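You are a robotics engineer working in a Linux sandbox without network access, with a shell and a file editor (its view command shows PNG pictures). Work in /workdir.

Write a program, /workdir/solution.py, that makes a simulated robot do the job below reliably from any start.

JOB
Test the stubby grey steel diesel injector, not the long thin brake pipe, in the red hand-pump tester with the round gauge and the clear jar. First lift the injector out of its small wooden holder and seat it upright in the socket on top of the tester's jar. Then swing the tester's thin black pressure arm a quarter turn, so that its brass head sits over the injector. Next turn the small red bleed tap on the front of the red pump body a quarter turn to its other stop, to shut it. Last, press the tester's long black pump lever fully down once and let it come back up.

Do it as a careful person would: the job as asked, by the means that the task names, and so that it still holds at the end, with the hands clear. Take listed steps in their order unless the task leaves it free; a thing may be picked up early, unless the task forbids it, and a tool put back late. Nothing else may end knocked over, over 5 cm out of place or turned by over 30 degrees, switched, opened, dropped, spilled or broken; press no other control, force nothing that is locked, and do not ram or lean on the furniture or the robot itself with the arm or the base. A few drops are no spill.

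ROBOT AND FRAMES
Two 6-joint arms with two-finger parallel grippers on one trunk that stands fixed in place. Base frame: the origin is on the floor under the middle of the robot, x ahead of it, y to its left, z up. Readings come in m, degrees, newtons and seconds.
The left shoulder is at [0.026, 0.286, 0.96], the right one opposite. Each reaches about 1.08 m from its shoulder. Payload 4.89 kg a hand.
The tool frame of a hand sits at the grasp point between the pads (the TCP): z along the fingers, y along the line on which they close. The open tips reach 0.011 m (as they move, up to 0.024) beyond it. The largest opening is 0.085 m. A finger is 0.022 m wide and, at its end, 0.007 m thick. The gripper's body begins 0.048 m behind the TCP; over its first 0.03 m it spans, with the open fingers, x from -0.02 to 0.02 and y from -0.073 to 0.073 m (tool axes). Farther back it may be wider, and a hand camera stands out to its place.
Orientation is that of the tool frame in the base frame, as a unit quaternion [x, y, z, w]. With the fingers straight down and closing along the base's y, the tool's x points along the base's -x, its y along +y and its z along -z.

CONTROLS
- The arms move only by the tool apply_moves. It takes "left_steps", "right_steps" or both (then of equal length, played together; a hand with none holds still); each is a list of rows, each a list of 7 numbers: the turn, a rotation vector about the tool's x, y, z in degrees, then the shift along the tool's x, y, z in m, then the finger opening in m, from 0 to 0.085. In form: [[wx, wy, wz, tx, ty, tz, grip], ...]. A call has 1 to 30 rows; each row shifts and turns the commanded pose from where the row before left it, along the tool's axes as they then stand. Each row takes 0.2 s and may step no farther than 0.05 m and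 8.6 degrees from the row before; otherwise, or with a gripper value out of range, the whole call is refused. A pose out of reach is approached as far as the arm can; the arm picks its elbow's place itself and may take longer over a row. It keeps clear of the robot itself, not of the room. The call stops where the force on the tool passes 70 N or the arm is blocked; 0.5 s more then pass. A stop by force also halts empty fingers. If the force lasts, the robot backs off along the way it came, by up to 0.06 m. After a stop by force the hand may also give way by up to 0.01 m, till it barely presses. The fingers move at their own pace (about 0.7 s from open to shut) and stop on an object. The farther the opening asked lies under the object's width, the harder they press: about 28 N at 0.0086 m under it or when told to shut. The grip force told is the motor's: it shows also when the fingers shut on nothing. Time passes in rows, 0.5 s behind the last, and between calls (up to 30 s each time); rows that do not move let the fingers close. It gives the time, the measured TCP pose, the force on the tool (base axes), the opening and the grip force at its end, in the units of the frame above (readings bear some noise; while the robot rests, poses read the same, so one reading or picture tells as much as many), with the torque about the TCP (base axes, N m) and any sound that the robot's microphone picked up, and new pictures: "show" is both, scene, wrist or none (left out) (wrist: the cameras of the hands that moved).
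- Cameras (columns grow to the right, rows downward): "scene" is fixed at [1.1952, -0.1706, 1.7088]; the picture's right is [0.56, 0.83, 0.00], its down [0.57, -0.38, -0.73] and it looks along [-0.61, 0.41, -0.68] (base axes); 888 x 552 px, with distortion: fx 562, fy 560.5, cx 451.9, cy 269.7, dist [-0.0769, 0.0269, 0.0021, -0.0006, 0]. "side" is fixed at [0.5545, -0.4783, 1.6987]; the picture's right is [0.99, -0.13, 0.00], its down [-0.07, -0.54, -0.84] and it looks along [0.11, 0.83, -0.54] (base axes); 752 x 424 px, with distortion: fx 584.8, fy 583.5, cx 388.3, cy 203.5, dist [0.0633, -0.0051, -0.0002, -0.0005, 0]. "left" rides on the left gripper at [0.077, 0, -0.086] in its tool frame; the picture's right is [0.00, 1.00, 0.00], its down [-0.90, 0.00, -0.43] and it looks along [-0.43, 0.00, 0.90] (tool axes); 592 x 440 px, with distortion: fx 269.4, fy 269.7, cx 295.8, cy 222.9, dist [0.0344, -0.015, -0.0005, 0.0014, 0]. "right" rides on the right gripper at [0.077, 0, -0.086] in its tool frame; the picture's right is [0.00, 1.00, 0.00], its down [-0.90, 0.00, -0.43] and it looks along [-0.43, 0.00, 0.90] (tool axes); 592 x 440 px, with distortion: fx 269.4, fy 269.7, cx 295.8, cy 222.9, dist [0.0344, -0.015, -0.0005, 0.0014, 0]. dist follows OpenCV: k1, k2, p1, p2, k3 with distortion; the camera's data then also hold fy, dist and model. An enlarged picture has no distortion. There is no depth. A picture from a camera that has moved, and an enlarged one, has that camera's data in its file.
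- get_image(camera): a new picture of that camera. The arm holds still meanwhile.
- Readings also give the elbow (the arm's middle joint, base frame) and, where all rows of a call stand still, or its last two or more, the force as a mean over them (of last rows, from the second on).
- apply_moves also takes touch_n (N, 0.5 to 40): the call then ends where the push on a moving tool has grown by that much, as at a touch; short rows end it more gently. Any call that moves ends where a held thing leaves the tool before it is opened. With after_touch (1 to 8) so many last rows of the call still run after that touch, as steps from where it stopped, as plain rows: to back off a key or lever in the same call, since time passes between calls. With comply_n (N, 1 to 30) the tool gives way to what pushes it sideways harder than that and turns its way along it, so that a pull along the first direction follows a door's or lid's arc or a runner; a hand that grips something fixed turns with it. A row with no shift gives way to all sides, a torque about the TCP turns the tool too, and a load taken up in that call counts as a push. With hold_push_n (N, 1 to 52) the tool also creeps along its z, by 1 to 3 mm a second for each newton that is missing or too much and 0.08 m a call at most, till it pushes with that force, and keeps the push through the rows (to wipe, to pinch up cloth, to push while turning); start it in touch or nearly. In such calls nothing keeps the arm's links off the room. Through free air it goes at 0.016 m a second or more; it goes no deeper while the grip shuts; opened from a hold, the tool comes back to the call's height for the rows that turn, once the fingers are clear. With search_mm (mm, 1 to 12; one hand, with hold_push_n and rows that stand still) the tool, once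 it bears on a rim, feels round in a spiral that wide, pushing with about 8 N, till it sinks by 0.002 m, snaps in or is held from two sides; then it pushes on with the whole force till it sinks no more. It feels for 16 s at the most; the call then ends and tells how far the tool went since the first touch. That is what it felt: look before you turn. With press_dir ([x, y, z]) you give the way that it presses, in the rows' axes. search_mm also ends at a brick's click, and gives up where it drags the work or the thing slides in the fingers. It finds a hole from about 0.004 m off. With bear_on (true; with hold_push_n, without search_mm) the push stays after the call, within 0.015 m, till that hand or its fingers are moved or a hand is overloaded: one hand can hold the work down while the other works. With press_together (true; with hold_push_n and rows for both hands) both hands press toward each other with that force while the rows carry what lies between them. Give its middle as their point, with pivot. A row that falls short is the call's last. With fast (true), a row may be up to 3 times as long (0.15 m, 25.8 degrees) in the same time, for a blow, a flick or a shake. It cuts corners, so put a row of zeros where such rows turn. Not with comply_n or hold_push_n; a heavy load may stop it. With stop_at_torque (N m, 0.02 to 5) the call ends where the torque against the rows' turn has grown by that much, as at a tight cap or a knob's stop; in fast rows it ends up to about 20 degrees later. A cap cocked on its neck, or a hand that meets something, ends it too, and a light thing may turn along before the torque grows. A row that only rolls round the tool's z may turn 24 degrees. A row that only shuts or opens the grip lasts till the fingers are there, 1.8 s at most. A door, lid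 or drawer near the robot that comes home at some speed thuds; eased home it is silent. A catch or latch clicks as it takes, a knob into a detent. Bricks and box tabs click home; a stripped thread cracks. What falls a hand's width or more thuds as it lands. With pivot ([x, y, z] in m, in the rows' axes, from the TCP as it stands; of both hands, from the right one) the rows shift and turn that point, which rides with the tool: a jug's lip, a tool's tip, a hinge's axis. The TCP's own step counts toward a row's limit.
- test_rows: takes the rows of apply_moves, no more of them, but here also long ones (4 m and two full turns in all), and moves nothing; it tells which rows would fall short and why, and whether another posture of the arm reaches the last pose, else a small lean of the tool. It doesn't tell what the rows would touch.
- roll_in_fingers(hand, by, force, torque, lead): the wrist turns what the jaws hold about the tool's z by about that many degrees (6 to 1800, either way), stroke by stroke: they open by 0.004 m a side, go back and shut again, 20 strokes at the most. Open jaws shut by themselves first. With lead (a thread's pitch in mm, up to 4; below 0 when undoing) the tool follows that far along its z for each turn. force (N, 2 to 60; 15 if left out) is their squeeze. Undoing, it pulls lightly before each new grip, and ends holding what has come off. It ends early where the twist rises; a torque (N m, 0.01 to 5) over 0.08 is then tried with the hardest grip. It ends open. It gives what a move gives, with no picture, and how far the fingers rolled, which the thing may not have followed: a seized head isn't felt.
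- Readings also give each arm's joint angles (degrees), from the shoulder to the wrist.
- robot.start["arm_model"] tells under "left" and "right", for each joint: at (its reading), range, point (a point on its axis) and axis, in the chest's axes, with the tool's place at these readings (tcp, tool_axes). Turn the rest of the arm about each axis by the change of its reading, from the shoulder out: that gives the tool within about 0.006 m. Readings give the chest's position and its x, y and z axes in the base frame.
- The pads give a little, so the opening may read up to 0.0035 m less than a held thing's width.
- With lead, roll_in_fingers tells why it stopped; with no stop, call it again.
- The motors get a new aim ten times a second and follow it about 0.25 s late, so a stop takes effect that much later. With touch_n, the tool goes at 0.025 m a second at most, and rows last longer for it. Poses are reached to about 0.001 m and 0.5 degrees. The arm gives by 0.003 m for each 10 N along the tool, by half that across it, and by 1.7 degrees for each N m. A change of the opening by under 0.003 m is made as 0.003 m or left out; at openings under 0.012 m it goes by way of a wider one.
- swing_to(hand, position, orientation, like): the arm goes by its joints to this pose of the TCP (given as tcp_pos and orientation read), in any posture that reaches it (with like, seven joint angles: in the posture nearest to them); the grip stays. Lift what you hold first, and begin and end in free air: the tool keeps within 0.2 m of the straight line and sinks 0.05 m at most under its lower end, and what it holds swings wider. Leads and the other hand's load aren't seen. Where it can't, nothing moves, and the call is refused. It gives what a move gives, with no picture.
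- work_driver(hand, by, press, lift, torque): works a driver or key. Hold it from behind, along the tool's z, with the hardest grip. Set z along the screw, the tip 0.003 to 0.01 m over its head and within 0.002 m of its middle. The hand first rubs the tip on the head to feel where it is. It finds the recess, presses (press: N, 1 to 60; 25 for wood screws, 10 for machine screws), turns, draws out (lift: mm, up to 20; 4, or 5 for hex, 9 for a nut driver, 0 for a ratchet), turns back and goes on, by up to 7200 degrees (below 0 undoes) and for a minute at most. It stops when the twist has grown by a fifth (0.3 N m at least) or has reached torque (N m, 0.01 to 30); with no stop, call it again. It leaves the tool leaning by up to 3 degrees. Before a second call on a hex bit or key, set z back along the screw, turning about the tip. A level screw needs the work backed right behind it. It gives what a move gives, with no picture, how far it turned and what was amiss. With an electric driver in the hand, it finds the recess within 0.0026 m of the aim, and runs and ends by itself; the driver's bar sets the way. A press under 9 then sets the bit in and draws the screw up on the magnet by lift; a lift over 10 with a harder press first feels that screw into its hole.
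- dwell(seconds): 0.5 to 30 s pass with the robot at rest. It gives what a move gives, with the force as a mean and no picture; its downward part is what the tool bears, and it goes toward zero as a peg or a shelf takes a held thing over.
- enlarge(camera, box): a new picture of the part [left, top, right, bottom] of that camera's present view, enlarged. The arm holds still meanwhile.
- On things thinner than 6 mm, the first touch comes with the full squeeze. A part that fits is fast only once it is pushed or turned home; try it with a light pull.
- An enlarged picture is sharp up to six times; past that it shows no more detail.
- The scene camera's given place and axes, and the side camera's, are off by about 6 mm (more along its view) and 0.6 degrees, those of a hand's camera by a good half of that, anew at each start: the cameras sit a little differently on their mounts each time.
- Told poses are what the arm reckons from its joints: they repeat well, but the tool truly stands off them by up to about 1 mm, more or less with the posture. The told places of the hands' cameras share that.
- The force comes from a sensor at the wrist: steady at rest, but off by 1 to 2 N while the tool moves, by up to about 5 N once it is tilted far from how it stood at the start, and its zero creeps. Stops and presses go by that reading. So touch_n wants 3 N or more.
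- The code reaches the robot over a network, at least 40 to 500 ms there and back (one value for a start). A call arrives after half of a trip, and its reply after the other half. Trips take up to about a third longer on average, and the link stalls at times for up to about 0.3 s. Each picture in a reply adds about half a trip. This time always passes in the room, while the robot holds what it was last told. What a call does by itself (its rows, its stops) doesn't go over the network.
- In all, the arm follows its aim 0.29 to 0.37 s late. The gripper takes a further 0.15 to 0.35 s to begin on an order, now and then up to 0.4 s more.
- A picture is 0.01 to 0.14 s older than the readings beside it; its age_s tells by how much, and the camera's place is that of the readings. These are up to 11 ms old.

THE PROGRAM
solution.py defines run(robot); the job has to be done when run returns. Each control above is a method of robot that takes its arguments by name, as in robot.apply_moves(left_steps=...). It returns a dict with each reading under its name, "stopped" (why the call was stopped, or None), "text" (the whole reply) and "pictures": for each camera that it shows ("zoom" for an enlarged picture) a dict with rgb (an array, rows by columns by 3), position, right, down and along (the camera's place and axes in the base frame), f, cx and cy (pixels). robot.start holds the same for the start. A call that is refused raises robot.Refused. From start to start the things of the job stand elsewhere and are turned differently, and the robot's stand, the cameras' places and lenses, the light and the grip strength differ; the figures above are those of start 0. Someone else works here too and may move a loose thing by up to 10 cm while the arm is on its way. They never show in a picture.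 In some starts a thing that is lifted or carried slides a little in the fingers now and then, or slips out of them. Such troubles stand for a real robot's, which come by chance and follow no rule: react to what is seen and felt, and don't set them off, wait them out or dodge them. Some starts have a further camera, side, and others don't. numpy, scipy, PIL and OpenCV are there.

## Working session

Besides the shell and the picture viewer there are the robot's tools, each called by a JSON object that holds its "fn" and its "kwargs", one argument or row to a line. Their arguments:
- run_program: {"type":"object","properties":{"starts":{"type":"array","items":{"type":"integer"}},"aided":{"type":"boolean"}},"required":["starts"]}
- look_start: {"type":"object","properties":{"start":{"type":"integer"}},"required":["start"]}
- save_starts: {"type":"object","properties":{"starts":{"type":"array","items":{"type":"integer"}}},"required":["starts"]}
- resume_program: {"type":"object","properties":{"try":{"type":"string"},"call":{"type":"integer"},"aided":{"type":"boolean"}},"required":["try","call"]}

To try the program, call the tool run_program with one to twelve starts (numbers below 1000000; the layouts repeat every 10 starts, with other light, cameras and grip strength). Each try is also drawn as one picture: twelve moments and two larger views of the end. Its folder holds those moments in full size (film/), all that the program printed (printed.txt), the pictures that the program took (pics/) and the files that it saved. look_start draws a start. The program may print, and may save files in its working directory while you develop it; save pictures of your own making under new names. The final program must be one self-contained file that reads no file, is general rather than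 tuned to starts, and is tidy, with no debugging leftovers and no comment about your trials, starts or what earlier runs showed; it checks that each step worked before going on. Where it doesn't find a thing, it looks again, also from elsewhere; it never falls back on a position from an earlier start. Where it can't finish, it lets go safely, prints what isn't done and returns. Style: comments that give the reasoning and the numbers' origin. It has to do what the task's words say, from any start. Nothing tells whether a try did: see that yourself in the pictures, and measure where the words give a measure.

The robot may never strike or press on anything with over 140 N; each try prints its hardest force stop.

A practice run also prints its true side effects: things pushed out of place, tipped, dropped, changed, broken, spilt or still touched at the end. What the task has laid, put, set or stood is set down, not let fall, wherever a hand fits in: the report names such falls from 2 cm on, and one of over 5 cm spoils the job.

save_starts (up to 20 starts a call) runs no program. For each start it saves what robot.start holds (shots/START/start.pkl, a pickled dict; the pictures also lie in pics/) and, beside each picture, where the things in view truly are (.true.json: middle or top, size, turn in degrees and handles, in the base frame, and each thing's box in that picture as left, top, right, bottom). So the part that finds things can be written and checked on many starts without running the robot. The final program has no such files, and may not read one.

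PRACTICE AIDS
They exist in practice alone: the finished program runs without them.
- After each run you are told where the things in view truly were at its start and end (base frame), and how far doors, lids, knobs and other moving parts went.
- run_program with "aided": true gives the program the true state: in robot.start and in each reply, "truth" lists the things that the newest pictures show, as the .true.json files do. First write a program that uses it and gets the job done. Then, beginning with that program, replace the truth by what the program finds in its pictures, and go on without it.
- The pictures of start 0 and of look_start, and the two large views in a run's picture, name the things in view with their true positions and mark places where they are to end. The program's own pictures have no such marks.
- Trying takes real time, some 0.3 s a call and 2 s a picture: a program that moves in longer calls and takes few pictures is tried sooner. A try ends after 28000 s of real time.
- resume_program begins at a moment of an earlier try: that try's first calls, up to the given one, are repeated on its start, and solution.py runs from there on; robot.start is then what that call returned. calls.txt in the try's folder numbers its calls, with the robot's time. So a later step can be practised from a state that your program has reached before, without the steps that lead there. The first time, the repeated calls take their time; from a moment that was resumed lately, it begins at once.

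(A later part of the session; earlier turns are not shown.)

```bash
cd /workdir; cat > mont.py <<'E'
import sys
from PIL import Image, ImageDraw
def mont(files,out,cols=2,scale=1.0):
    ims=[Image.open(f).convert('RGB') for f in files]
    ims=[i.resize((int(i.width*scale),int(i.height*scale)),Image.LANCZOS) for i in ims]
    w=max(i.width for i in ims);h=max(i.height for i in ims)
    rows=(len(ims)+cols-1)//cols
    M=Image.new('RGB',(w*cols,h*rows))
    for k,i in enumerate(ims):
        d=ImageDraw.Draw(i); d.text((3,3),files[k][-40:],fill=(0,255,0))
        M.paste(i,((k%cols)*w,(k//cols)*h))
    M.save(out)
if __name__=='__main__':
    mont(sys.argv[4:],sys.argv[1],int(sys.argv[2]),float(sys.argv[3]))
E
python3 mont.py /tmp/m1.png 2 1 shots/{1,2,3,4,5,6}/pics/000_scene.png
python3 mont.py /tmp/m2.png 2 1 shots/{7,8,9,10,12,13}/pics/000_scene.png
python3 -c "
import pickle,numpy as np
for i in range(20):
    s=pickle.load(open(f'shots/{i}/start.pkl','rb'))
    print(i,s['left_tcp_pos'],s['right_tcp_pos'],s['chest position'],s['left_joint angles'],s['right_joint angles'],s['left_orientation'])
    for c,p in s['pictures'].items(): print('    ',c,p['position'],p['f'],p['rgb'].shape,p.get('model'),p.get('dist'))
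"
```

```text
0 [0.3235, 0.2148, 1.3154] [0.3843, -0.0572, 1.2802] [0.0, -0.0, 0.9599] [14.3, -18.4, 0.0, 78.7, 60.3, 90.0, 14.3] [32.2, 0.0, 0.0, 69.5, 69.6, 90.1, 32.3] [0.0, 1.0, 0.0, 0.0]
     scene [ 1.1952 -0.1706  1.7088] 562.0 (552, 888, 3) radial [-0.0769  0.0269  0.0021 -0.0006  0.    ]
     right [ 0.3067 -0.057   1.3657] 269.4 (440, 592, 3) radial [ 0.0344 -0.015  -0.0005  0.0014  0.    ]
     left [0.2473 0.2158 1.4013] 269.4 (440, 592, 3) radial [ 0.0344 -0.015  -0.0005  0.0014  0.    ]
     side [ 0.5545 -0.4783  1.6987] 584.8 (424, 752, 3) radial [ 0.0633 -0.0051 -0.0002 -0.0005  0.    ]
1 [0.3563, 0.1544, 1.2809] [0.3635, -0.1373, 1.2794] [0.0001, 0.0, 0.9599] [22.2, -12.1, 0.0, 80.0, 68.0, 90.0, 22.1] [24.1, -9.9, 0.0, 78.5, 68.7, 90.0, 24.1] [0.001, 1.0, -0.001, 0.0]
     scene [ 1.031  -0.3152  1.7944] 615.2 (552, 888, 3) radial [-0.0769  0.0269  0.0021 -0.0006  0.    ]
     right [ 0.2859 -0.1374  1.3649] 269.4 (440, 592, 3) radial [ 0.0344 -0.015  -0.0005  0.0014  0.    ]
     left [0.2798 0.1556 1.3668] 269.4 (440, 592, 3) radial [ 0.0344 -0.015  -0.0005  0.0014  0.    ]
     side [0.9039 0.4494 1.7945] 558.1 (424, 752, 3) radial [ 0.0633 -0.0051 -0.0002 -0.0005  0.    ]
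2 [0.4113, 0.38, 1.303] [0.3875, -0.0174, 1.2801] [0.0001, 0.0, 0.96] [-15.8, -16.7, 0.0, 79.7, 62.9, 89.9, -15.9] [35.9, 4.6, 0.0, 64.7, 69.4, 89.9, 35.9] [0.0, 1.0, -0.001, 0.0]
     scene [ 1.0254 -0.1149  1.8115] 539.0 (552, 888, 3) radial [-0.0769  0.0269  0.0021 -0.0006  0.    ]
     right [ 0.3102 -0.0175  1.3659] 269.4 (440, 592, 3) radial [ 0.0344 -0.015  -0.0005  0.0014  0.    ]
     left [0.3348 0.3812 1.3894] 269.4 (440, 592, 3) radial [ 0.0344 -0.015  -0.0005  0.0014  0.    ]
     side [0.9549 0.5484 1.8115] 481.3 (424, 752, 3) radial [ 0.0633 -0.0051 -0.0002 -0.0005  0.    ]
3 [0.3751, 0.2912, 1.3165] [0.3779, -0.0878, 1.2803] [0.0, 0.0001, 0.96] [-1.0, -17.6, 0.0, 78.1, 60.6, 90.0, -0.9] [29.3, -3.7, 0.0, 73.1, 69.4, 90.0, 29.3] [-0.001, 1.0, 0.0, 0.001]
     scene [0.9314 0.7056 1.7337] 589.4 (552, 888, 3) radial [-0.0769  0.0269  0.0021 -0.0006  0.    ]
     right [ 0.3003 -0.0877  1.3659] 269.4 (440, 592, 3) radial [ 0.0344 -0.015  -0.0005  0.0014  0.    ]
     left [0.2987 0.2924 1.4023] 269.4 (440, 592, 3) radial [ 0.0344 -0.015  -0.0005  0.0014  0.    ]
     side [ 1.1789 -0.0838  1.7991] 440.9 (424, 752, 3) radial [ 0.0633 -0.0051 -0.0002 -0.0005  0.    ]
4 [0.3648, 0.131, 1.28] [0.3652, -0.1309, 1.2794] [-0.0001, 0.0001, 0.9601] [24.8, -9.1, 0.0, 77.8, 68.7, 90.0, 24.8] [24.9, -9.1, 0.0, 77.8, 68.7, 90.0, 24.9] [0.0, 1.0, 0.0, 0.0]
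     scene [0.8484 0.4625 1.848 ] 698.7 (552, 888, 3) radial [-0.0769  0.0269  0.0021 -0.0006  0.    ]
     right [ 0.2864 -0.1307  1.3647] 269.4 (440, 592, 3) radial [ 0.0344 -0.015  -0.0005  0.0014  0.    ]
     left [0.2884 0.1323 1.3658] 269.4 (440, 592, 3) radial [ 0.0344 -0.015  -0.0005  0.0014  0.    ]
     side [ 0.6079 -0.515   1.8482] 583.5 (424, 752, 3) radial [ 0.0633 -0.0051 -0.0002 -0.0005  0.    ]
5 [0.4072, 0.2434, 1.2794] [0.3677, -0.124, 1.28] [0.0001, 0.0, 0.9599] [6.9, -13.2, 0.0, 81.0, 67.8, 90.0, 6.9] [25.6, -8.2, 0.0, 77.1, 68.9, 90.0, 25.6] [-0.001, 1.0, 0.0, -0.001]
     scene [1.1294 0.568  1.6407] 644.1 (552, 888, 3) radial [-0.0769  0.0269  0.0021 -0.0006  0.    ]
     right [ 0.2903 -0.1239  1.3653] 269.4 (440, 592, 3) radial [ 0.0344 -0.015  -0.0005  0.0014  0.    ]
     left [0.331  0.2444 1.3657] 269.4 (440, 592, 3) radial [ 0.0344 -0.015  -0.0005  0.0014  0.    ]
     side [ 0.6172 -0.8529  1.981 ] 584.8 (424, 752, 3) radial [ 0.0633 -0.0051 -0.0002 -0.0005  0.    ]
6 [0.3888, -0.0053, 1.28] [0.2716, -0.3888, 1.3462] [-0.0001, -0.0001, 0.96] [37.9, 7.4, 0.0, 61.7, 69.1, 89.9, 37.9] [-30.4, -31.4, 0.0, 78.7, 47.3, 90.0, -30.4] [-0.001, 1.0, -0.001, 0.0]
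     scene [ 1.1018 -0.1967  1.7698] 546.4 (552, 888, 3) radial [-0.0769  0.0269  0.0021 -0.0006  0.    ]
     right [ 0.1944 -0.3887  1.4319] 269.4 (440, 592, 3) radial [ 0.0344 -0.015  -0.0005  0.0014  0.    ]
     left [ 0.3124 -0.0043  1.3661] 269.4 (440, 592, 3) radial [ 0.0344 -0.015  -0.0005  0.0014  0.    ]
     side [ 0.8628 -0.798   1.7765] 437.0 (424, 752, 3) radial [ 0.0633 -0.0051 -0.0002 -0.0005  0.    ]
7 [0.368, 0.3001, 1.3088] [0.3841, -0.0536, 1.2801] [0.0, -0.0001, 0.9597] [-2.6, -19.4, 0.0, 80.4, 61.1, 90.0, -2.6] [32.6, 0.4, 0.0, 69.1, 69.5, 90.1, 32.6] [0.0, 1.0, 0.0, 0.001]
     scene [1.1137 0.0733 1.8237] 524.2 (552, 888, 3) radial [-0.0769  0.0269  0.0021 -0.0006  0.    ]
     right [ 0.3067 -0.0536  1.3657] 269.4 (440, 592, 3) radial [ 0.0344 -0.015  -0.0005  0.0014  0.    ]
     left [0.2915 0.301  1.3948] 269.4 (440, 592, 3) radial [ 0.0344 -0.015  -0.0005  0.0014  0.    ]
     side [0.722  0.6377 1.8237] 505.2 (424, 752, 3) radial [ 0.0633 -0.0051 -0.0002 -0.0005  0.    ]
8 [0.415, 0.3769, 1.2796] [0.3876, -0.0185, 1.3067] [-0.0, -0.0001, 0.96] [-15.1, -17.5, 0.0, 84.0, 66.4, 90.0, -15.1] [35.8, 6.1, 0.0, 58.8, 65.0, 90.0, 35.8] [0.0, 1.0, 0.0, 0.0]
     scene [ 0.9491 -0.2336  1.8315] 590.6 (552, 888, 3) radial [-0.0769  0.0269  0.0021 -0.0006  0.    ]
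     right [ 0.3103 -0.0183  1.392 ] 269.4 (440, 592, 3) radial [ 0.0344 -0.015  -0.0005  0.0014  0.    ]
     left [0.3388 0.3777 1.366 ] 269.4 (440, 592, 3) radial [ 0.0344 -0.015  -0.0005  0.0014  0.    ]
     side [1.0963 0.4448 1.8316] 469.6 (424, 752, 3) radial [ 0.0633 -0.0051 -0.0002 -0.0005  0.    ]
9 [0.3746, 0.1015, 1.2803] [0.3466, -0.1741, 1.3274] [0.0002, -0.0001, 0.96] [28.0, -5.3, 0.0, 74.5, 69.3, 90.0, 27.9] [19.8, -12.0, 0.0, 72.4, 60.5, 89.9, 19.8] [0.0, 1.0, 0.0, 0.0]
     scene [ 0.834  -0.4896  1.834 ] 622.2 (552, 888, 3) radial [-0.0769  0.0269  0.0021 -0.0006  0.    ]
     right [ 0.2695 -0.1741  1.4132] 269.4 (440, 592, 3) radial [ 0.0344 -0.015  -0.0005  0.0014  0.    ]
     left [0.2979 0.1025 1.3662] 269.4 (440, 592, 3) radial [ 0.0344 -0.015  -0.0005  0.0014  0.    ]
     side [1.0366 0.514  2.0929] 584.8 (424, 752, 3) radial [ 0.0633 -0.0051 -0.0002 -0.0005  0.    ]
10 [0.359, 0.3097, 1.3569] [0.3848, -0.0478, 1.319] [0.0, -0.0001, 0.96] [-4.6, -17.2, 0.0, 70.8, 53.5, 90.0, -4.6] [33.1, 3.5, 0.0, 59.8, 63.2, 90.0, 33.1] [0.0, 1.0, 0.0, 0.0]
     scene [0.6892 0.6564 1.8415] 615.8 (552, 888, 3) radial [-0.0769  0.0269  0.0021 -0.0006  0.    ]
     right [ 0.3077 -0.0477  1.4044] 269.4 (440, 592, 3) radial [ 0.0344 -0.015  -0.0005  0.0014  0.    ]
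     left [0.2826 0.3107 1.4429] 269.4 (440, 592, 3) radial [ 0.0344 -0.015  -0.0005  0.0014  0.    ]
     side [ 1.0045 -0.2004  1.8416] 430.0 (424, 752, 3) radial [ 0.0633 -0.0051 -0.0002 -0.0005  0.    ]
11 [0.3529, 0.1609, 1.3165] [0.3642, -0.1347, 1.2797] [-0.0002, -0.0, 0.96] [21.4, -10.9, 0.0, 73.3, 62.5, 89.9, 21.4] [24.4, -9.5, 0.0, 78.2, 68.7, 90.0, 24.4] [0.0, 1.0, -0.001, 0.0]
     scene [ 0.6139 -0.5412  1.794 ] 666.3 (552, 888, 3) radial [-0.0769  0.0269  0.0021 -0.0006  0.    ]
     right [ 0.2868 -0.1348  1.3656] 269.4 (440, 592, 3) radial [ 0.0344 -0.015  -0.0005  0.0014  0.    ]
     left [0.2766 0.1622 1.4029] 269.4 (440, 592, 3) radial [ 0.0344 -0.015  -0.0005  0.0014  0.    ]
     side [ 1.1019 -0.1747  1.7939] 476.8 (424, 752, 3) radial [ 0.0633 -0.0051 -0.0002 -0.0005  0.    ]
12 [0.4518, 0.3307, 1.2804] [0.386, -0.0343, 1.3141] [0.0, -0.0001, 0.9602] [-6.6, -11.5, 0.0, 79.7, 68.2, 90.0, -6.7] [34.5, 4.9, 0.0, 58.9, 63.6, 90.1, 34.3] [0.001, 1.0, 0.0, 0.001]
     scene [ 0.6992 -0.415   1.7324] 692.2 (552, 888, 3) radial [-0.0769  0.0269  0.0021 -0.0006  0.    ]
     right [ 0.3086 -0.0342  1.3998] 269.4 (440, 592, 3) radial [ 0.0344 -0.015  -0.0005  0.0014  0.    ]
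     left [0.3767 0.3317 1.364 ] 269.4 (440, 592, 3) radial [ 0.0344 -0.015  -0.0005  0.0014  0.    ]
     side [0.6168 0.754  1.732 ] 584.8 (424, 752, 3) radial [ 0.0633 -0.0051 -0.0002 -0.0005  0.    ]
13 [0.4552, 0.3271, 1.2801] [0.3862, -0.0389, 1.3227] [-0.0, 0.0, 0.9599] [-6.1, -11.0, 0.0, 79.3, 68.3, 90.0, -6.1] [34.0, 4.8, 0.0, 57.6, 62.5, 90.1, 34.0] [0.0, 1.0, 0.0, 0.0]
     scene [ 0.8126 -0.4935  1.6648] 641.9 (552, 888, 3) radial [-0.0769  0.0269  0.0021 -0.0006  0.    ]
     right [ 0.3087 -0.0388  1.4083] 269.4 (440, 592, 3) radial [ 0.0344 -0.015  -0.0005  0.0014  0.    ]
     left [0.3787 0.3284 1.3662] 269.4 (440, 592, 3) radial [ 0.0344 -0.015  -0.0005  0.0014  0.    ]
     side [1.0584 0.7266 1.6645] 499.5 (424, 752, 3) radial [ 0.0633 -0.0051 -0.0002 -0.0005  0.    ]
14 [0.369, 0.1198, 1.3447] [0.3559, -0.1543, 1.2799] [-0.0001, 0.0001, 0.9601] [26.1, -3.5, 0.0, 62.4, 58.9, 90.0, 26.1] [22.2, -12.1, 0.0, 80.2, 68.1, 90.0, 22.2] [0.0, 1.0, 0.0, 0.0]
     scene [ 1.1005 -0.3012  1.823 ] 558.8 (552, 888, 3) radial [-0.0769  0.0269  0.0021 -0.0006  0.    ]
     right [ 0.2785 -0.1544  1.3656] 269.4 (440, 592, 3) radial [ 0.0344 -0.015  -0.0005  0.0014  0.    ]
     left [0.2927 0.1207 1.4309] 269.4 (440, 592, 3) radial [ 0.0344 -0.015  -0.0005  0.0014  0.    ]
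     side [1.0735 0.3137 1.8229] 465.4 (424, 752, 3) radial [ 0.0633 -0.0051 -0.0002 -0.0005  0.    ]
15 [0.3341, 0.1972, 1.3512] [0.3721, -0.1093, 1.2796] [-0.0, -0.0, 0.9601] [16.8, -13.3, 0.0, 69.2, 55.9, 90.0, 16.8] [27.2, -6.3, 0.0, 75.5, 69.1, 90.0, 27.2] [0.0, 1.0, 0.0, 0.0]
     scene [ 0.804  -0.4898  1.8059] 642.9 (552, 888, 3) radial [-0.0769  0.0269  0.0021 -0.0006  0.    ]
     right [ 0.2949 -0.1092  1.3653] 269.4 (440, 592, 3) radial [ 0.0344 -0.015  -0.0005  0.0014  0.    ]
     left [0.2578 0.1982 1.4373] 269.4 (440, 592, 3) radial [ 0.0344 -0.015  -0.0005  0.0014  0.    ]
     side [1.2089 0.2683 1.7633] 450.5 (424, 752, 3) radial [ 0.0633 -0.0051 -0.0002 -0.0005  0.    ]
16 [0.3853, -0.0451, 1.2803] [0.2687, -0.3903, 1.3465] [0.0001, 0.0, 0.9599] [41.4, 11.9, 0.0, 56.1, 68.1, 90.0, 41.4] [-31.4, -31.9, 0.0, 78.9, 47.1, 90.0, -31.5] [0.0, 1.0, 0.0, 0.0]
     scene [ 0.5322 -0.8876  1.7927] 616.7 (552, 888, 3) radial [-0.0769  0.0269  0.0021 -0.0006  0.    ]
     right [ 0.1914 -0.3905  1.4318] 269.4 (440, 592, 3) radial [ 0.0344 -0.015  -0.0005  0.0014  0.    ]
     left [ 0.3086 -0.0442  1.3663] 269.4 (440, 592, 3) radial [ 0.0344 -0.015  -0.0005  0.0014  0.    ]
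     side [ 1.0468 -0.5517  1.7926] 456.5 (424, 752, 3) radial [ 0.0633 -0.0051 -0.0002 -0.0005  0.    ]
17 [0.394, 0.264, 1.28] [0.3779, -0.0888, 1.2798] [0.0, -0.0001, 0.9602] [3.7, -16.1, 0.0, 83.1, 67.1, 90.0, 3.7] [29.2, -3.8, 0.0, 73.2, 69.4, 90.0, 29.2] [0.0, 1.0, 0.0, 0.001]
     scene [1.174  0.1518 1.795 ] 585.7 (552, 888, 3) radial [-0.0769  0.0269  0.0021 -0.0006  0.    ]
     right [ 0.3005 -0.0887  1.3653] 269.4 (440, 592, 3) radial [ 0.0344 -0.015  -0.0005  0.0014  0.    ]
     left [0.3175 0.265  1.366 ] 269.4 (440, 592, 3) radial [ 0.0344 -0.015  -0.0005  0.0014  0.    ]
     side [0.833  0.643  1.7951] 476.1 (424, 752, 3) radial [ 0.0633 -0.0051 -0.0002 -0.0005  0.    ]
18 [0.4498, 0.3346, 1.28] [0.386, -0.0429, 1.3045] [-0.0, 0.0001, 0.96] [-7.3, -11.9, 0.0, 80.0, 68.1, 90.0, -7.3] [33.6, 3.1, 0.0, 62.5, 65.7, 90.0, 33.6] [0.0, 1.0, 0.0, 0.0]
     scene [ 1.0985 -0.0874  1.8414] 570.0 (552, 888, 3) radial [-0.0769  0.0269  0.0021 -0.0006  0.    ]
     right [ 0.3086 -0.0427  1.3901] 269.4 (440, 592, 3) radial [ 0.0344 -0.015  -0.0005  0.0014  0.    ]
     left [0.3734 0.3356 1.3661] 269.4 (440, 592, 3) radial [ 0.0344 -0.015  -0.0005  0.0014  0.    ]
     side [0.7569 0.6457 1.8415] 511.3 (424, 752, 3) radial [ 0.0633 -0.0051 -0.0002 -0.0005  0.    ]
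19 [0.3701, 0.1164, 1.3064] [0.3522, -0.1616, 1.3112] [-0.0001, -0.0001, 0.96] [26.4, -5.8, 0.0, 70.8, 65.0, 90.0, 26.4] [21.5, -11.3, 0.0, 74.5, 63.1, 90.2, 21.4] [0.0, 1.0, 0.0, 0.0]
     scene [1.2868 0.2137 2.0772] 698.7 (552, 888, 3) radial [-0.0769  0.0269  0.0021 -0.0006  0.    ]
     right [ 0.275  -0.1615  1.397 ] 269.4 (440, 592, 3) radial [ 0.0344 -0.015  -0.0005  0.0014  0.    ]
     left [0.2938 0.1176 1.3922] 269.4 (440, 592, 3) radial [ 0.0344 -0.015  -0.0005  0.0014  0.    ]
     side [ 0.9508 -0.4338  1.8064] 472.5 (424, 752, 3) radial [ 0.0633 -0.0051 -0.0002 -0.0005  0.    ]
```

View /tmp/m1.png

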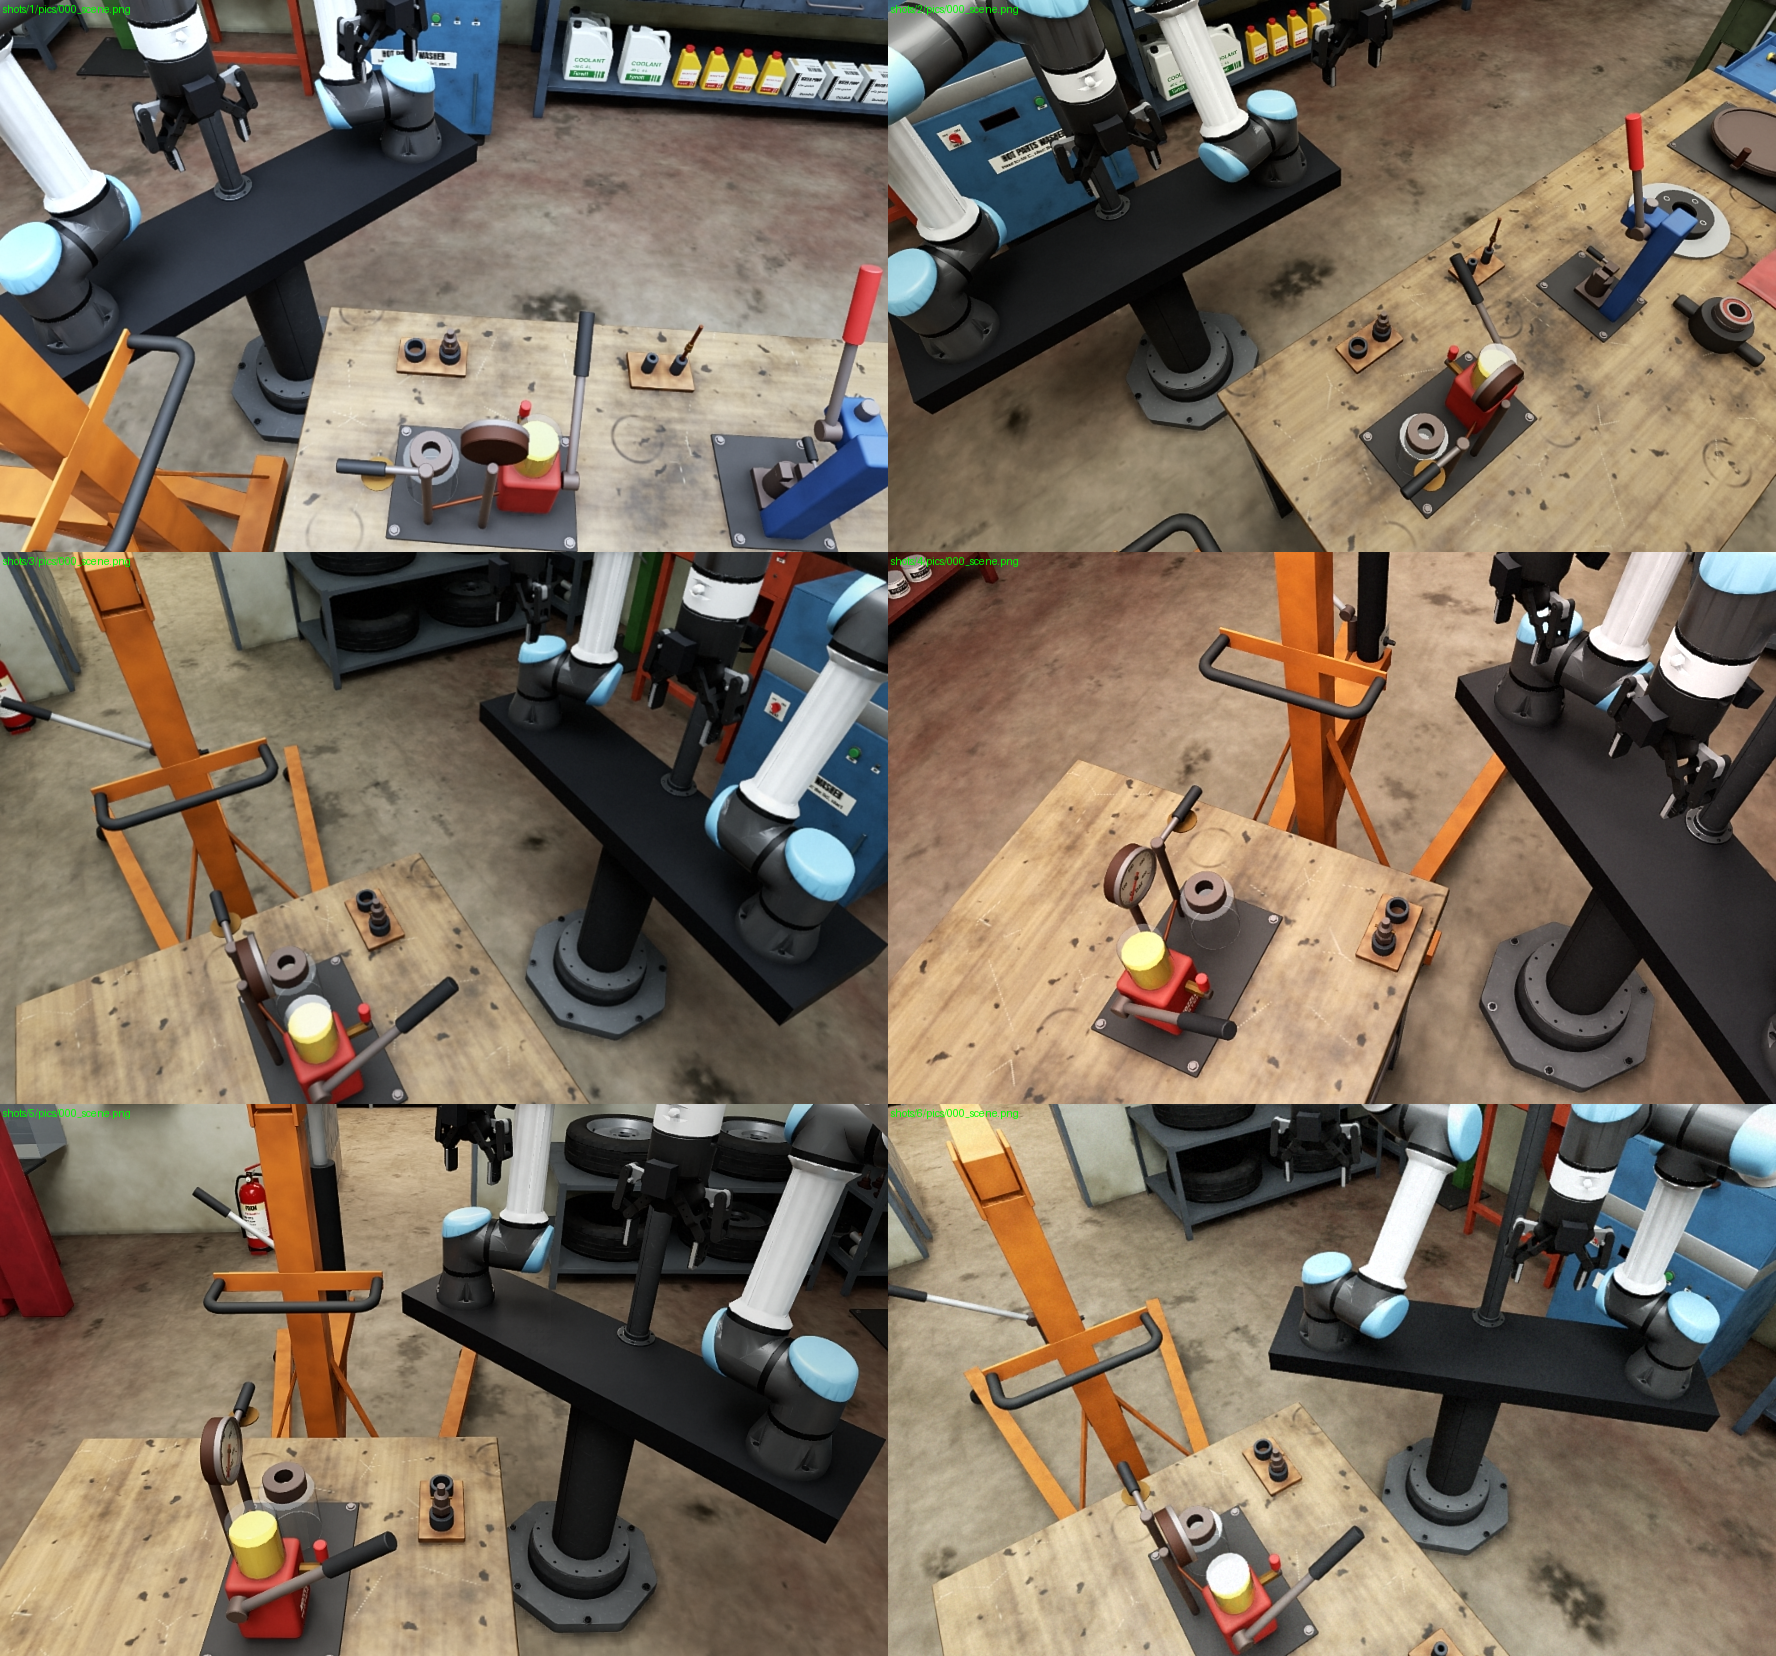

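View /tmp/m2.png

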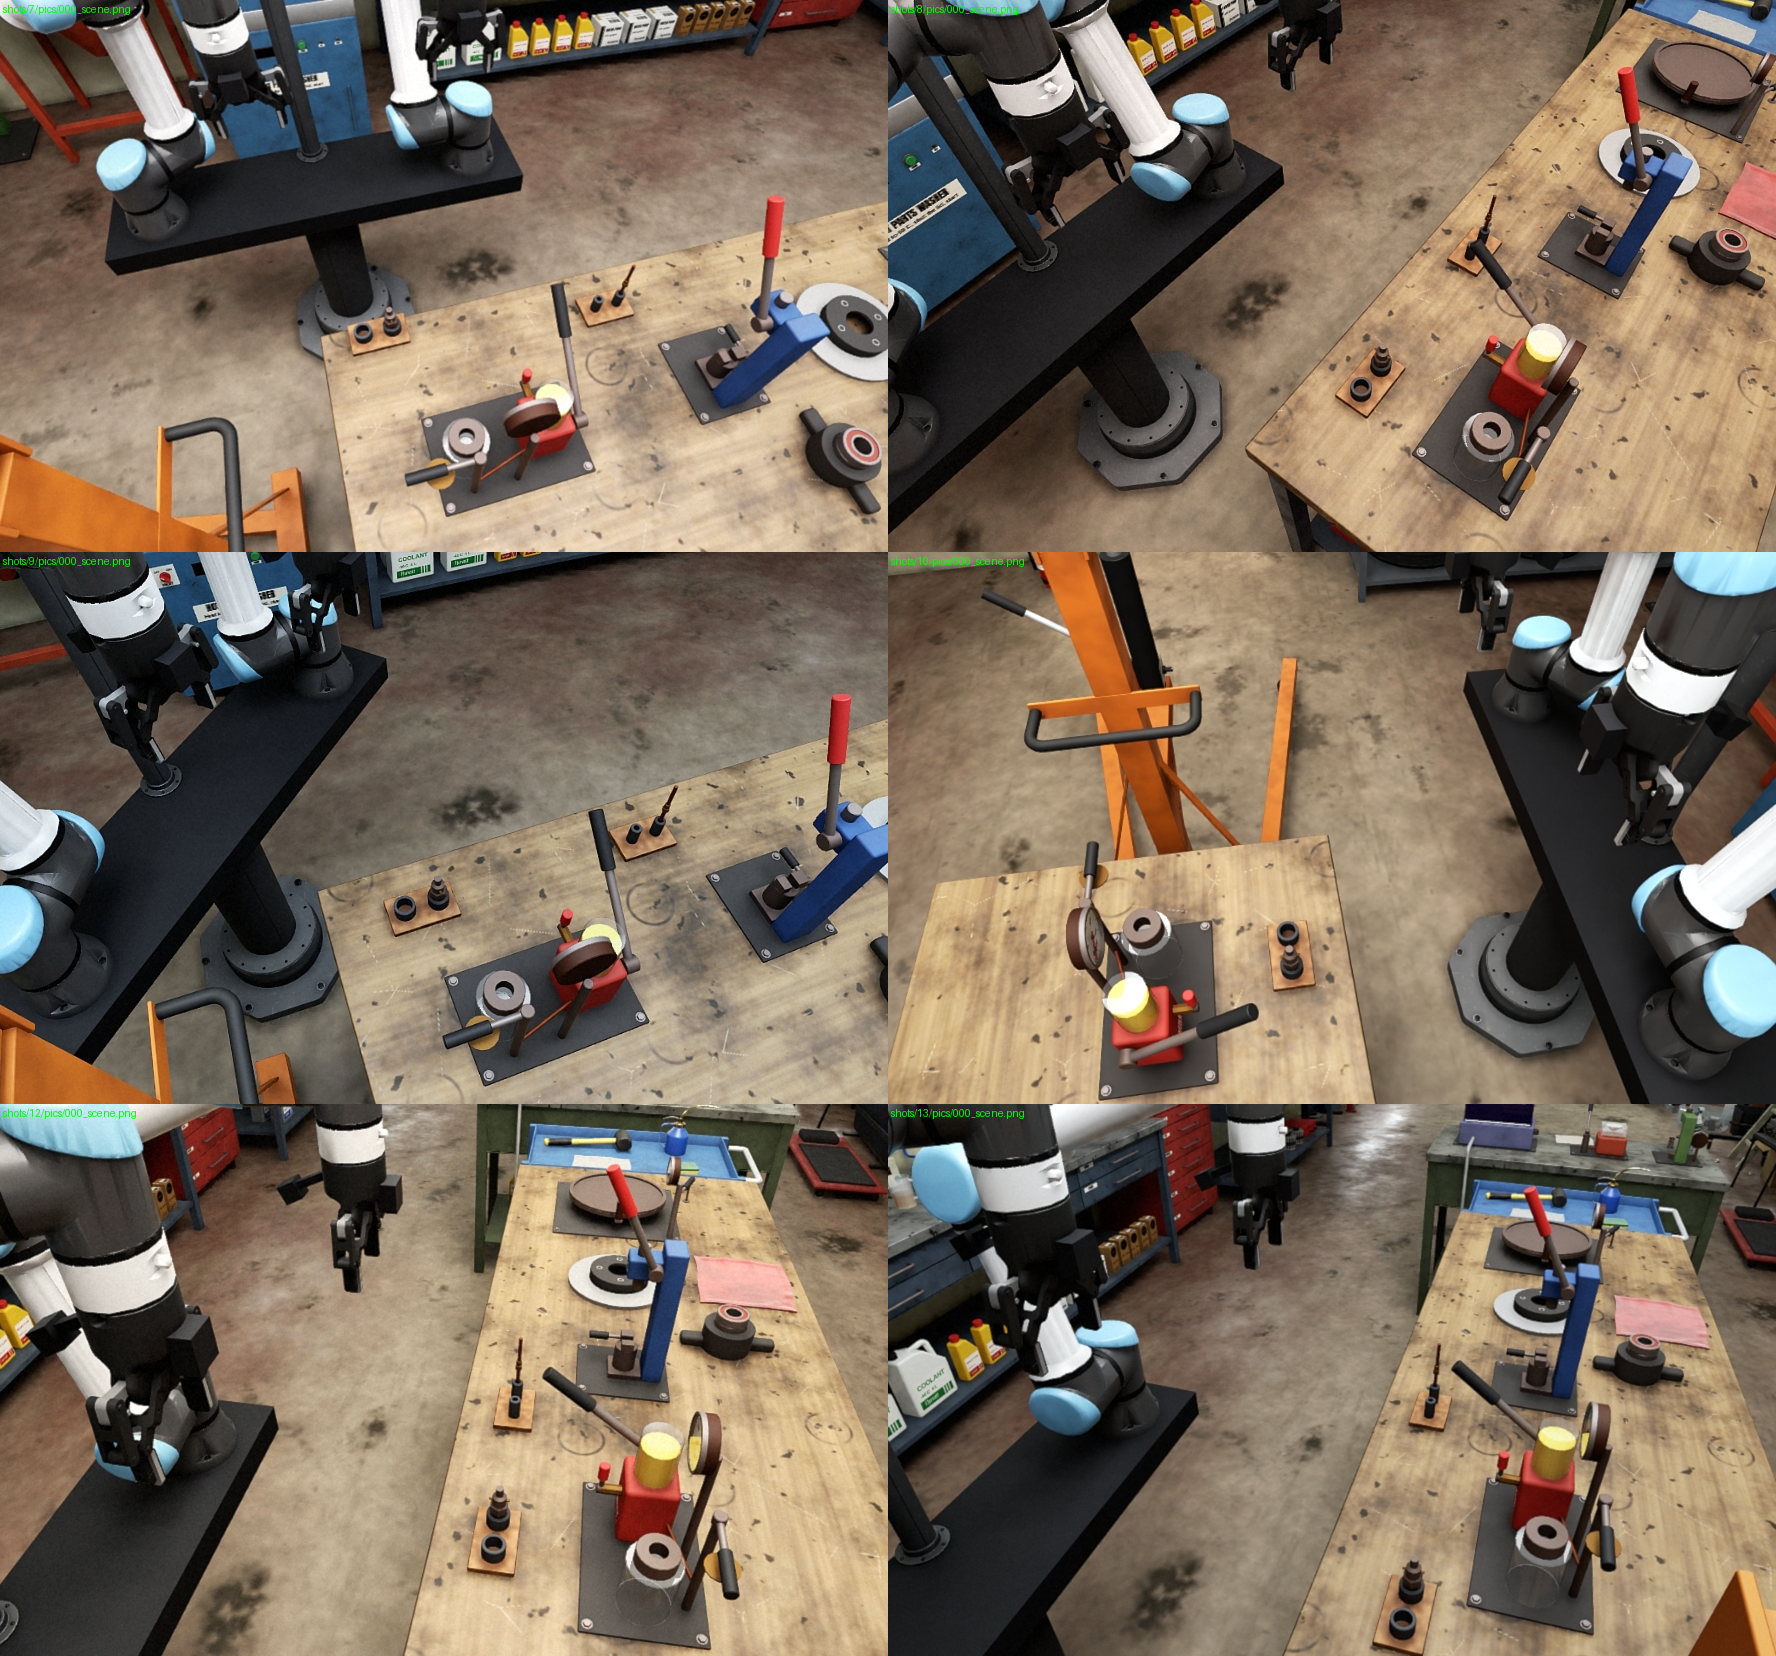

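```bash
cd /workdir; mkdir -p dev; cat > dev/base.py <<'E'
import numpy as np, cv2, pickle
from scipy.spatial.transform import Rotation as Rot
def unit(v):
    v=np.asarray(v,float); return v/np.linalg.norm(v)
def rot(axis,deg): return Rot.from_rotvec(unit(axis)*np.radians(deg)).as_matrix()
X,Y,Z=np.eye(3)
DOWN=np.diag([-1.,1,-1])
def tool(heading,tilt,roll=0):
    return rot(Z,heading)@rot(Y,-tilt)@DOWN@rot(Z,roll)
def camK(p):
    K=np.array([[p['f'],0,p['cx']],[0,p.get('fy',p['f']),p['cy']],[0,0,1.]])
    d=np.array(p.get('dist',np.zeros(5)),float)
    R=np.array([p['right'],p['down'],p['along']],float)
    return K,d,R,np.array(p['position'],float)
def project(p,P):
    K,d,R,c=camK(p); P=np.asarray(P,float)
    q=(P-c)@R.T; x=q[...,0]/q[...,2]; y=q[...,1]/q[...,2]; r2=x*x+y*y
    k=1+d[0]*r2+d[1]*r2**2+d[4]*r2**3
    xd=x*k+2*d[2]*x*y+d[3]*(r2+2*x*x); yd=y*k+d[2]*(r2+2*y*y)+2*d[3]*x*y
    return np.stack([K[0,0]*xd+K[0,2],K[1,1]*yd+K[1,2]],-1)
def ray(p,uv):
    K,d,R,c=camK(p)
    n=cv2.undistortPoints(np.asarray(uv,float).reshape(-1,1,2),K,d).reshape(-1,2)
    v=np.c_[n,np.ones(len(n))]@R
    return c,v/np.linalg.norm(v,axis=1,keepdims=True)
def fk(m,q,chest=np.array([0,0,.96])):
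    R=np.eye(3);t=np.zeros(3);pts=[];ax=[]
    for i in range(7):
        a=np.array(m['axis'][i]);p=np.array(m['point'][i])
        pts.append(R@p+t+chest);ax.append(R@a)
        if not a.any(): continue
        r=rot(a,q[i]-m['at'][i]); t=t+R@(p-r@p); R=R@r
    return R@np.array(m['tcp'])+t+chest, R@np.array(m['tool_axes']).T, np.array(pts),np.array(ax)
class Arm:
    def __init__(s,robot,hand):
        s.robot=robot;s.hand=hand;s.last=robot.start;s.grip=min(.085,max(0,robot.start[hand+'_grip_width']))
    @property
    def p(s): return np.array(s.last[s.hand+'_tcp_pos'])
    @property
    def R(s): return Rot.from_quat(s.last[s.hand+'_orientation']).as_matrix()
    def rows(s,poses,step=.04,turn=7):
        p,R=s.p,s.R;rows=[]
        for p1,R1 in poses:
            p1=np.asarray(p1,float)
            w=Rot.from_matrix(R.T@R1).as_rotvec(degrees=True)
            n=int(max(1,np.ceil(np.linalg.norm(p1-p)/step),np.ceil(np.linalg.norm(w)/turn)))
            for k in range(n):
                rows.append([*map(float,w/n),*map(float,R.T@(p1-p)/n),s.grip]); R=R@Rot.from_rotvec(w/n,degrees=True).as_matrix()
            p=p1
        return rows
    def go(s,poses,step=.04,turn=7,grip=None,**kw):
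        if grip is not None: s.grip=grip
        rows=s.rows(poses,step,turn)
        for i in range(0,len(rows),30):
            s.last=s.robot.apply_moves(**{s.hand+'_steps':rows[i:i+30]},**kw)
            if s.last['stopped']: break
        p1,R1=poses[-1]
        print('t=%.1f'%s.last['time'],'p',s.p,'err mm',np.round((s.p-p1)*1e3,1),'deg %.2f'%np.degrees(Rot.from_matrix(s.R.T@R1).magnitude()),'F',s.last[s.hand+'_ft_force'],'w',s.last[s.hand+'_grip_width'],s.last[s.hand+'_grasp_force'],s.last['stopped'])
        return s.last
E
cat > dev/e1.py <<'E'
def run(robot):
    S={}
    def z(name,cam,box):
        r=robot.enlarge(camera=cam,box=box); S[name]=r['pictures']['zoom']; print(name,S[name]['rgb'].shape,{k:v for k,v in S[name].items() if k!='rgb'})
    z('sc_t','scene',[460,250,700,552]); z('si_t','side',[420,200,660,424]); z('si_g','side',[0,150,260,424]); z('sc_g','scene',[120,0,300,180])
    a=Arm(robot,'left')
    for i,(p,R) in enumerate([([.60,.25,1.25],tool(0,15)),([.75,.25,1.25],tool(0,15)),([.70,.25,1.12],tool(0,35)),([.68,.228,1.02],tool(0,30)),([.86,.17,1.06],tool(-10,30)),([.74,.20,1.06],tool(10,55)),([.72,.25,1.2],tool(0,30))]):
        r=a.go([(p,R)],show='wrist'); S['w%d'%i]=r['pictures']['left']
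        if i==0: print(r['text'],r.keys())
        if i==3: z('inj','left',[236,120,356,260])
        if i==5: z('front','left',[150,90,450,340])
    pickle.dump(S,open('e1.pkl','wb'))
E
cat dev/base.py dev/e1.py > solution.py
```

```text
(no output)
```

{"fn": "run_program", "kwargs": {
  "starts": [0],
  "aided": true
}}

```text
start 0: the program ran to its end; ended at 14 s after 13 calls; force stops 0; side effects: none; picture: runs/002_start0/film.png
truly, at the start (base frame, m): diesel injector middle [0.7, 0.228, 0.912], turned 0.0 degrees; diesel nozzle tester holder top [0.92, 0.17, 0.96], turned -90.0 degrees; diesel nozzle tester pressure pipe middle [0.98, 0.111, 1.06], turned to 0.0 degrees (shut 0.0, open 90.0); diesel nozzle tester bleed tap middle [0.848, 0.3, 0.975], turned to 90.0 degrees (shut 0.0, open 90.0); diesel nozzle tester pump lever middle [0.836, 0.37, 1.037], turned to -0.0 degrees (shut 0.0, open 35.0)
truly, at the end (base frame, m): diesel injector middle [0.7, 0.228, 0.912], turned 0.0 degrees; diesel nozzle tester holder top [0.92, 0.17, 0.96], turned -90.0 degrees; diesel nozzle tester pressure pipe middle [0.98, 0.111, 1.06], turned to 0.0 degrees (shut 0.0, open 90.0); diesel nozzle tester bleed tap middle [0.848, 0.3, 0.975], turned to 90.0 degrees (shut 0.0, open 90.0); diesel nozzle tester pump lever middle [0.836, 0.37, 1.037], turned to -0.0 degrees (shut 0.0, open 35.0); diesel nozzle tester bar gauge needle middle [0.95, 0.258, 1.102], turned to -0.0 degrees (shut 0.0, open 270.0); diesel nozzle tester sealing head middle [0.98, 0.11, 1.043], slid to -0.0 (shut 0.0, open 0.008); nozzle holder middle [0.7, 0.198, 0.878], turned -90.0 degrees; cut brake pipe middle [0.7, 0.575, 0.942], turned 0.0 degrees; pipe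 flaring press lever middle [0.866, 0.647, 1.223], turned to -0.0 degrees (shut 0.0, open 70.0); pipe holder middle [0.7, 0.55, 0.886], turned -90.0 degrees
truly, parts that move: diesel nozzle tester pressure pipe turns from 0 (shut) to 90 (open) degrees: 0 at the start, 0 to 0 on the way, 0 at the end; diesel nozzle tester bleed tap turns from 0 (shut) to 90 (open) degrees: 90 at the start, 90 to 90 on the way, 90 at the end; diesel nozzle tester pump lever turns from 0 (shut) to 35 (open) degrees: -0 at the start, -0 to -0 on the way, -0 at the end; diesel nozzle tester bar gauge needle turns from 0 (shut) to 270 (open) degrees: -0 at the start, -0 to -0 on the way, -0 at the end; diesel nozzle tester sealing head slides from 0 (shut) to 8 (open) mm: -0 at the start, -0 to -0 on the way, -0 at the end; pipe flaring press lever turns from 0 (shut) to 70 (open) degrees: -0 at the start, -0 to -0 on the way, -0 at the end; springs drawer slides from 0 (shut) to 351 (open) mm: 0 at the start, 0 to 0 on the way, 0 at the end
69, -0.6811]), 'f': 1613.1, 'cx': 1159.0, 'cy': 809.9, 'age_s': 0.098}
t=3.1 p [0.6002 0.2503 1.2497] err mm [ 0.2  0.3 -0.3] deg 0.32 F [-0.2, 1.1, -0.9] w 0.0853 0.0 None
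time: 3.1
left_tcp_pos: [0.6002, 0.2503, 1.2497]
left_orientation: [0.0, 0.992, -0.001, 0.128]
left_ft_force: [-0.2, 1.1, -0.9]
left_moment: [-0.15, -0.09, -0.04]
left_grip_width: 0.0853
left_grasp_force: 0.0
left_joint angles: [4.2, 1.1, 0.0, 78.1, 93.9, 90.9, 4.0]
left_elbow: [0.0667, 0.4121, 1.385]
right_tcp_pos: [0.3843, -0.0573, 1.2802]
right_orientation: [0.001, 1.0, 0.0, 0.001]
right_ft_force: [-0.7, 0.2, 0.3]
right_moment: [-0.01, -0.09, 0.0]
right_grip_width: 0.0853
right_grasp_force: 0.2
right_joint angles: [32.3, 0.0, 0.0, 69.5, 69.6, 90.1, 32.3]
right_elbow: [0.0559, -0.4139, 1.3849]
left joints allow a turn about the tool's z of: [180.0, -170.0]
chest position: [0.0001, -0.0, 0.9599]
chest axes: [[1.0, -0.0001, 0.0], [0.0001, 1.0, 0.0], [0.0, 0.0, 1.0]] dict_keys(['stopped', 'text', 'time', 'left_tcp_pos', 'left_orientation', 'left_ft_force', 'left_moment', 'left_grip_width', 'left_grasp_force', 'left_joint angles', 'left_elbow', 'right_tcp_pos', 'right_orientation', 'right_ft_force', 'right_moment', 'right_grip_width', 'right_grasp_force', 'right_joint angles', 'right_elbow', "left joints allow a turn about the tool's z of", 'chest position', 'chest axes', 'truth', 'pictures'])
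t=4.7 p [0.7497 0.2493 1.2503] err mm [-0.3 -0.7  0.3] deg 0.24 F [-0.4, 1.1, -0.8] w 0.0853 0.0 None
t=6.4 p [0.7    0.2503 1.12  ] err mm [0.  0.3 0. ] deg 0.26 F [0.5, 2.2, -2.1] w 0.0853 0.0 None
t=8.0 p [0.6803 0.2277 1.0197] err mm [ 0.3 -0.3 -0.3] deg 0.16 F [0.5, 2.1, -1.7] w 0.0853 0.0 None
inj (444, 592, 3) {'position': array([0.5707, 0.2289, 1.0562]), 'right': array([0.0014, 1.    , 0.0025]), 'down': array([ 0.568 , -0.0028,  0.823 ]), 'along': array([ 8.231e-01,  3.000e-04, -5.680e-01]), 'f': 858.9, 'cx': 295.5, 'cy': 325.9, 'age_s': 0.123}
t=10.0 p [0.8593 0.1696 1.0608] err mm [-0.7 -0.4  0.8] deg 0.41 F [0.3, 1.7, -2.0] w 0.0853 0.0 None
t=11.8 p [0.74   0.2006 1.0592] err mm [ 0.   0.6 -0.8] deg 0.31 F [1.6, 3.5, -1.8] w 0.0853 0.0 None
front (444, 592, 3) {'position': array([0.6271, 0.1817, 1.0461]), 'right': array([-0.1729,  0.9849,  0.0029]), 'down': array([0.1627, 0.0256, 0.9864]), 'along': array([ 0.9714,  0.171 , -0.1647]), 'f': 482.2, 'cx': 289.1, 'cy': 235.6, 'age_s': 0.115}
t=13.6 p [0.7192 0.2498 1.2009] err mm [-0.8 -0.2  0.9] deg 0.36 F [0.6, 1.8, -1.9] w 0.0853 0.2 None
```

```bash
cd /workdir; ls runs/002_start0 runs/002_start0/pics; cat runs/002_start0/calls.txt | cut -c1-200; P=runs/002_start0/pics; python3 mont.py /tmp/m1.png 2 1 $(ls $P/*zoom*.png | head -4); python3 mont.py /tmp/m2.png 3 1 $(ls $P/*left.png | tail -7) $(ls $P/*zoom*.png | tail -2)
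```

```text
runs/002_start0:
calls.txt
e1.pkl
film
film.png
pics
printed.txt
solution.py

runs/002_start0/pics:
000_left.json
000_left.png
000_right.json
000_right.png
000_scene.json
000_scene.png
000_side.json
000_side.png
001_zoom.json
001_zoom.png
002_zoom.json
002_zoom.png
003_zoom.json
003_zoom.png
004_zoom.json
004_zoom.png
005_left.json
005_left.png
006_left.json
006_left.png
007_left.json
007_left.png
009_left.json
009_left.png
010_zoom.json
010_zoom.png
011_left.json
011_left.png
012_left.json
012_left.png
014_zoom.json
014_zoom.png
015_left.json
015_left.png
1 0.1 s enlarge
2 0.3 s enlarge
3 0.5 s enlarge
4 0.6 s enlarge
5 3.1 s apply_moves
6 4.7 s apply_moves
7 6.4 s apply_moves
8 8.0 s apply_moves
9 8.1 s enlarge
10 10.0 s apply_moves
11 11.8 s apply_moves
12 12.0 s enlarge
13 13.6 s apply_moves
```

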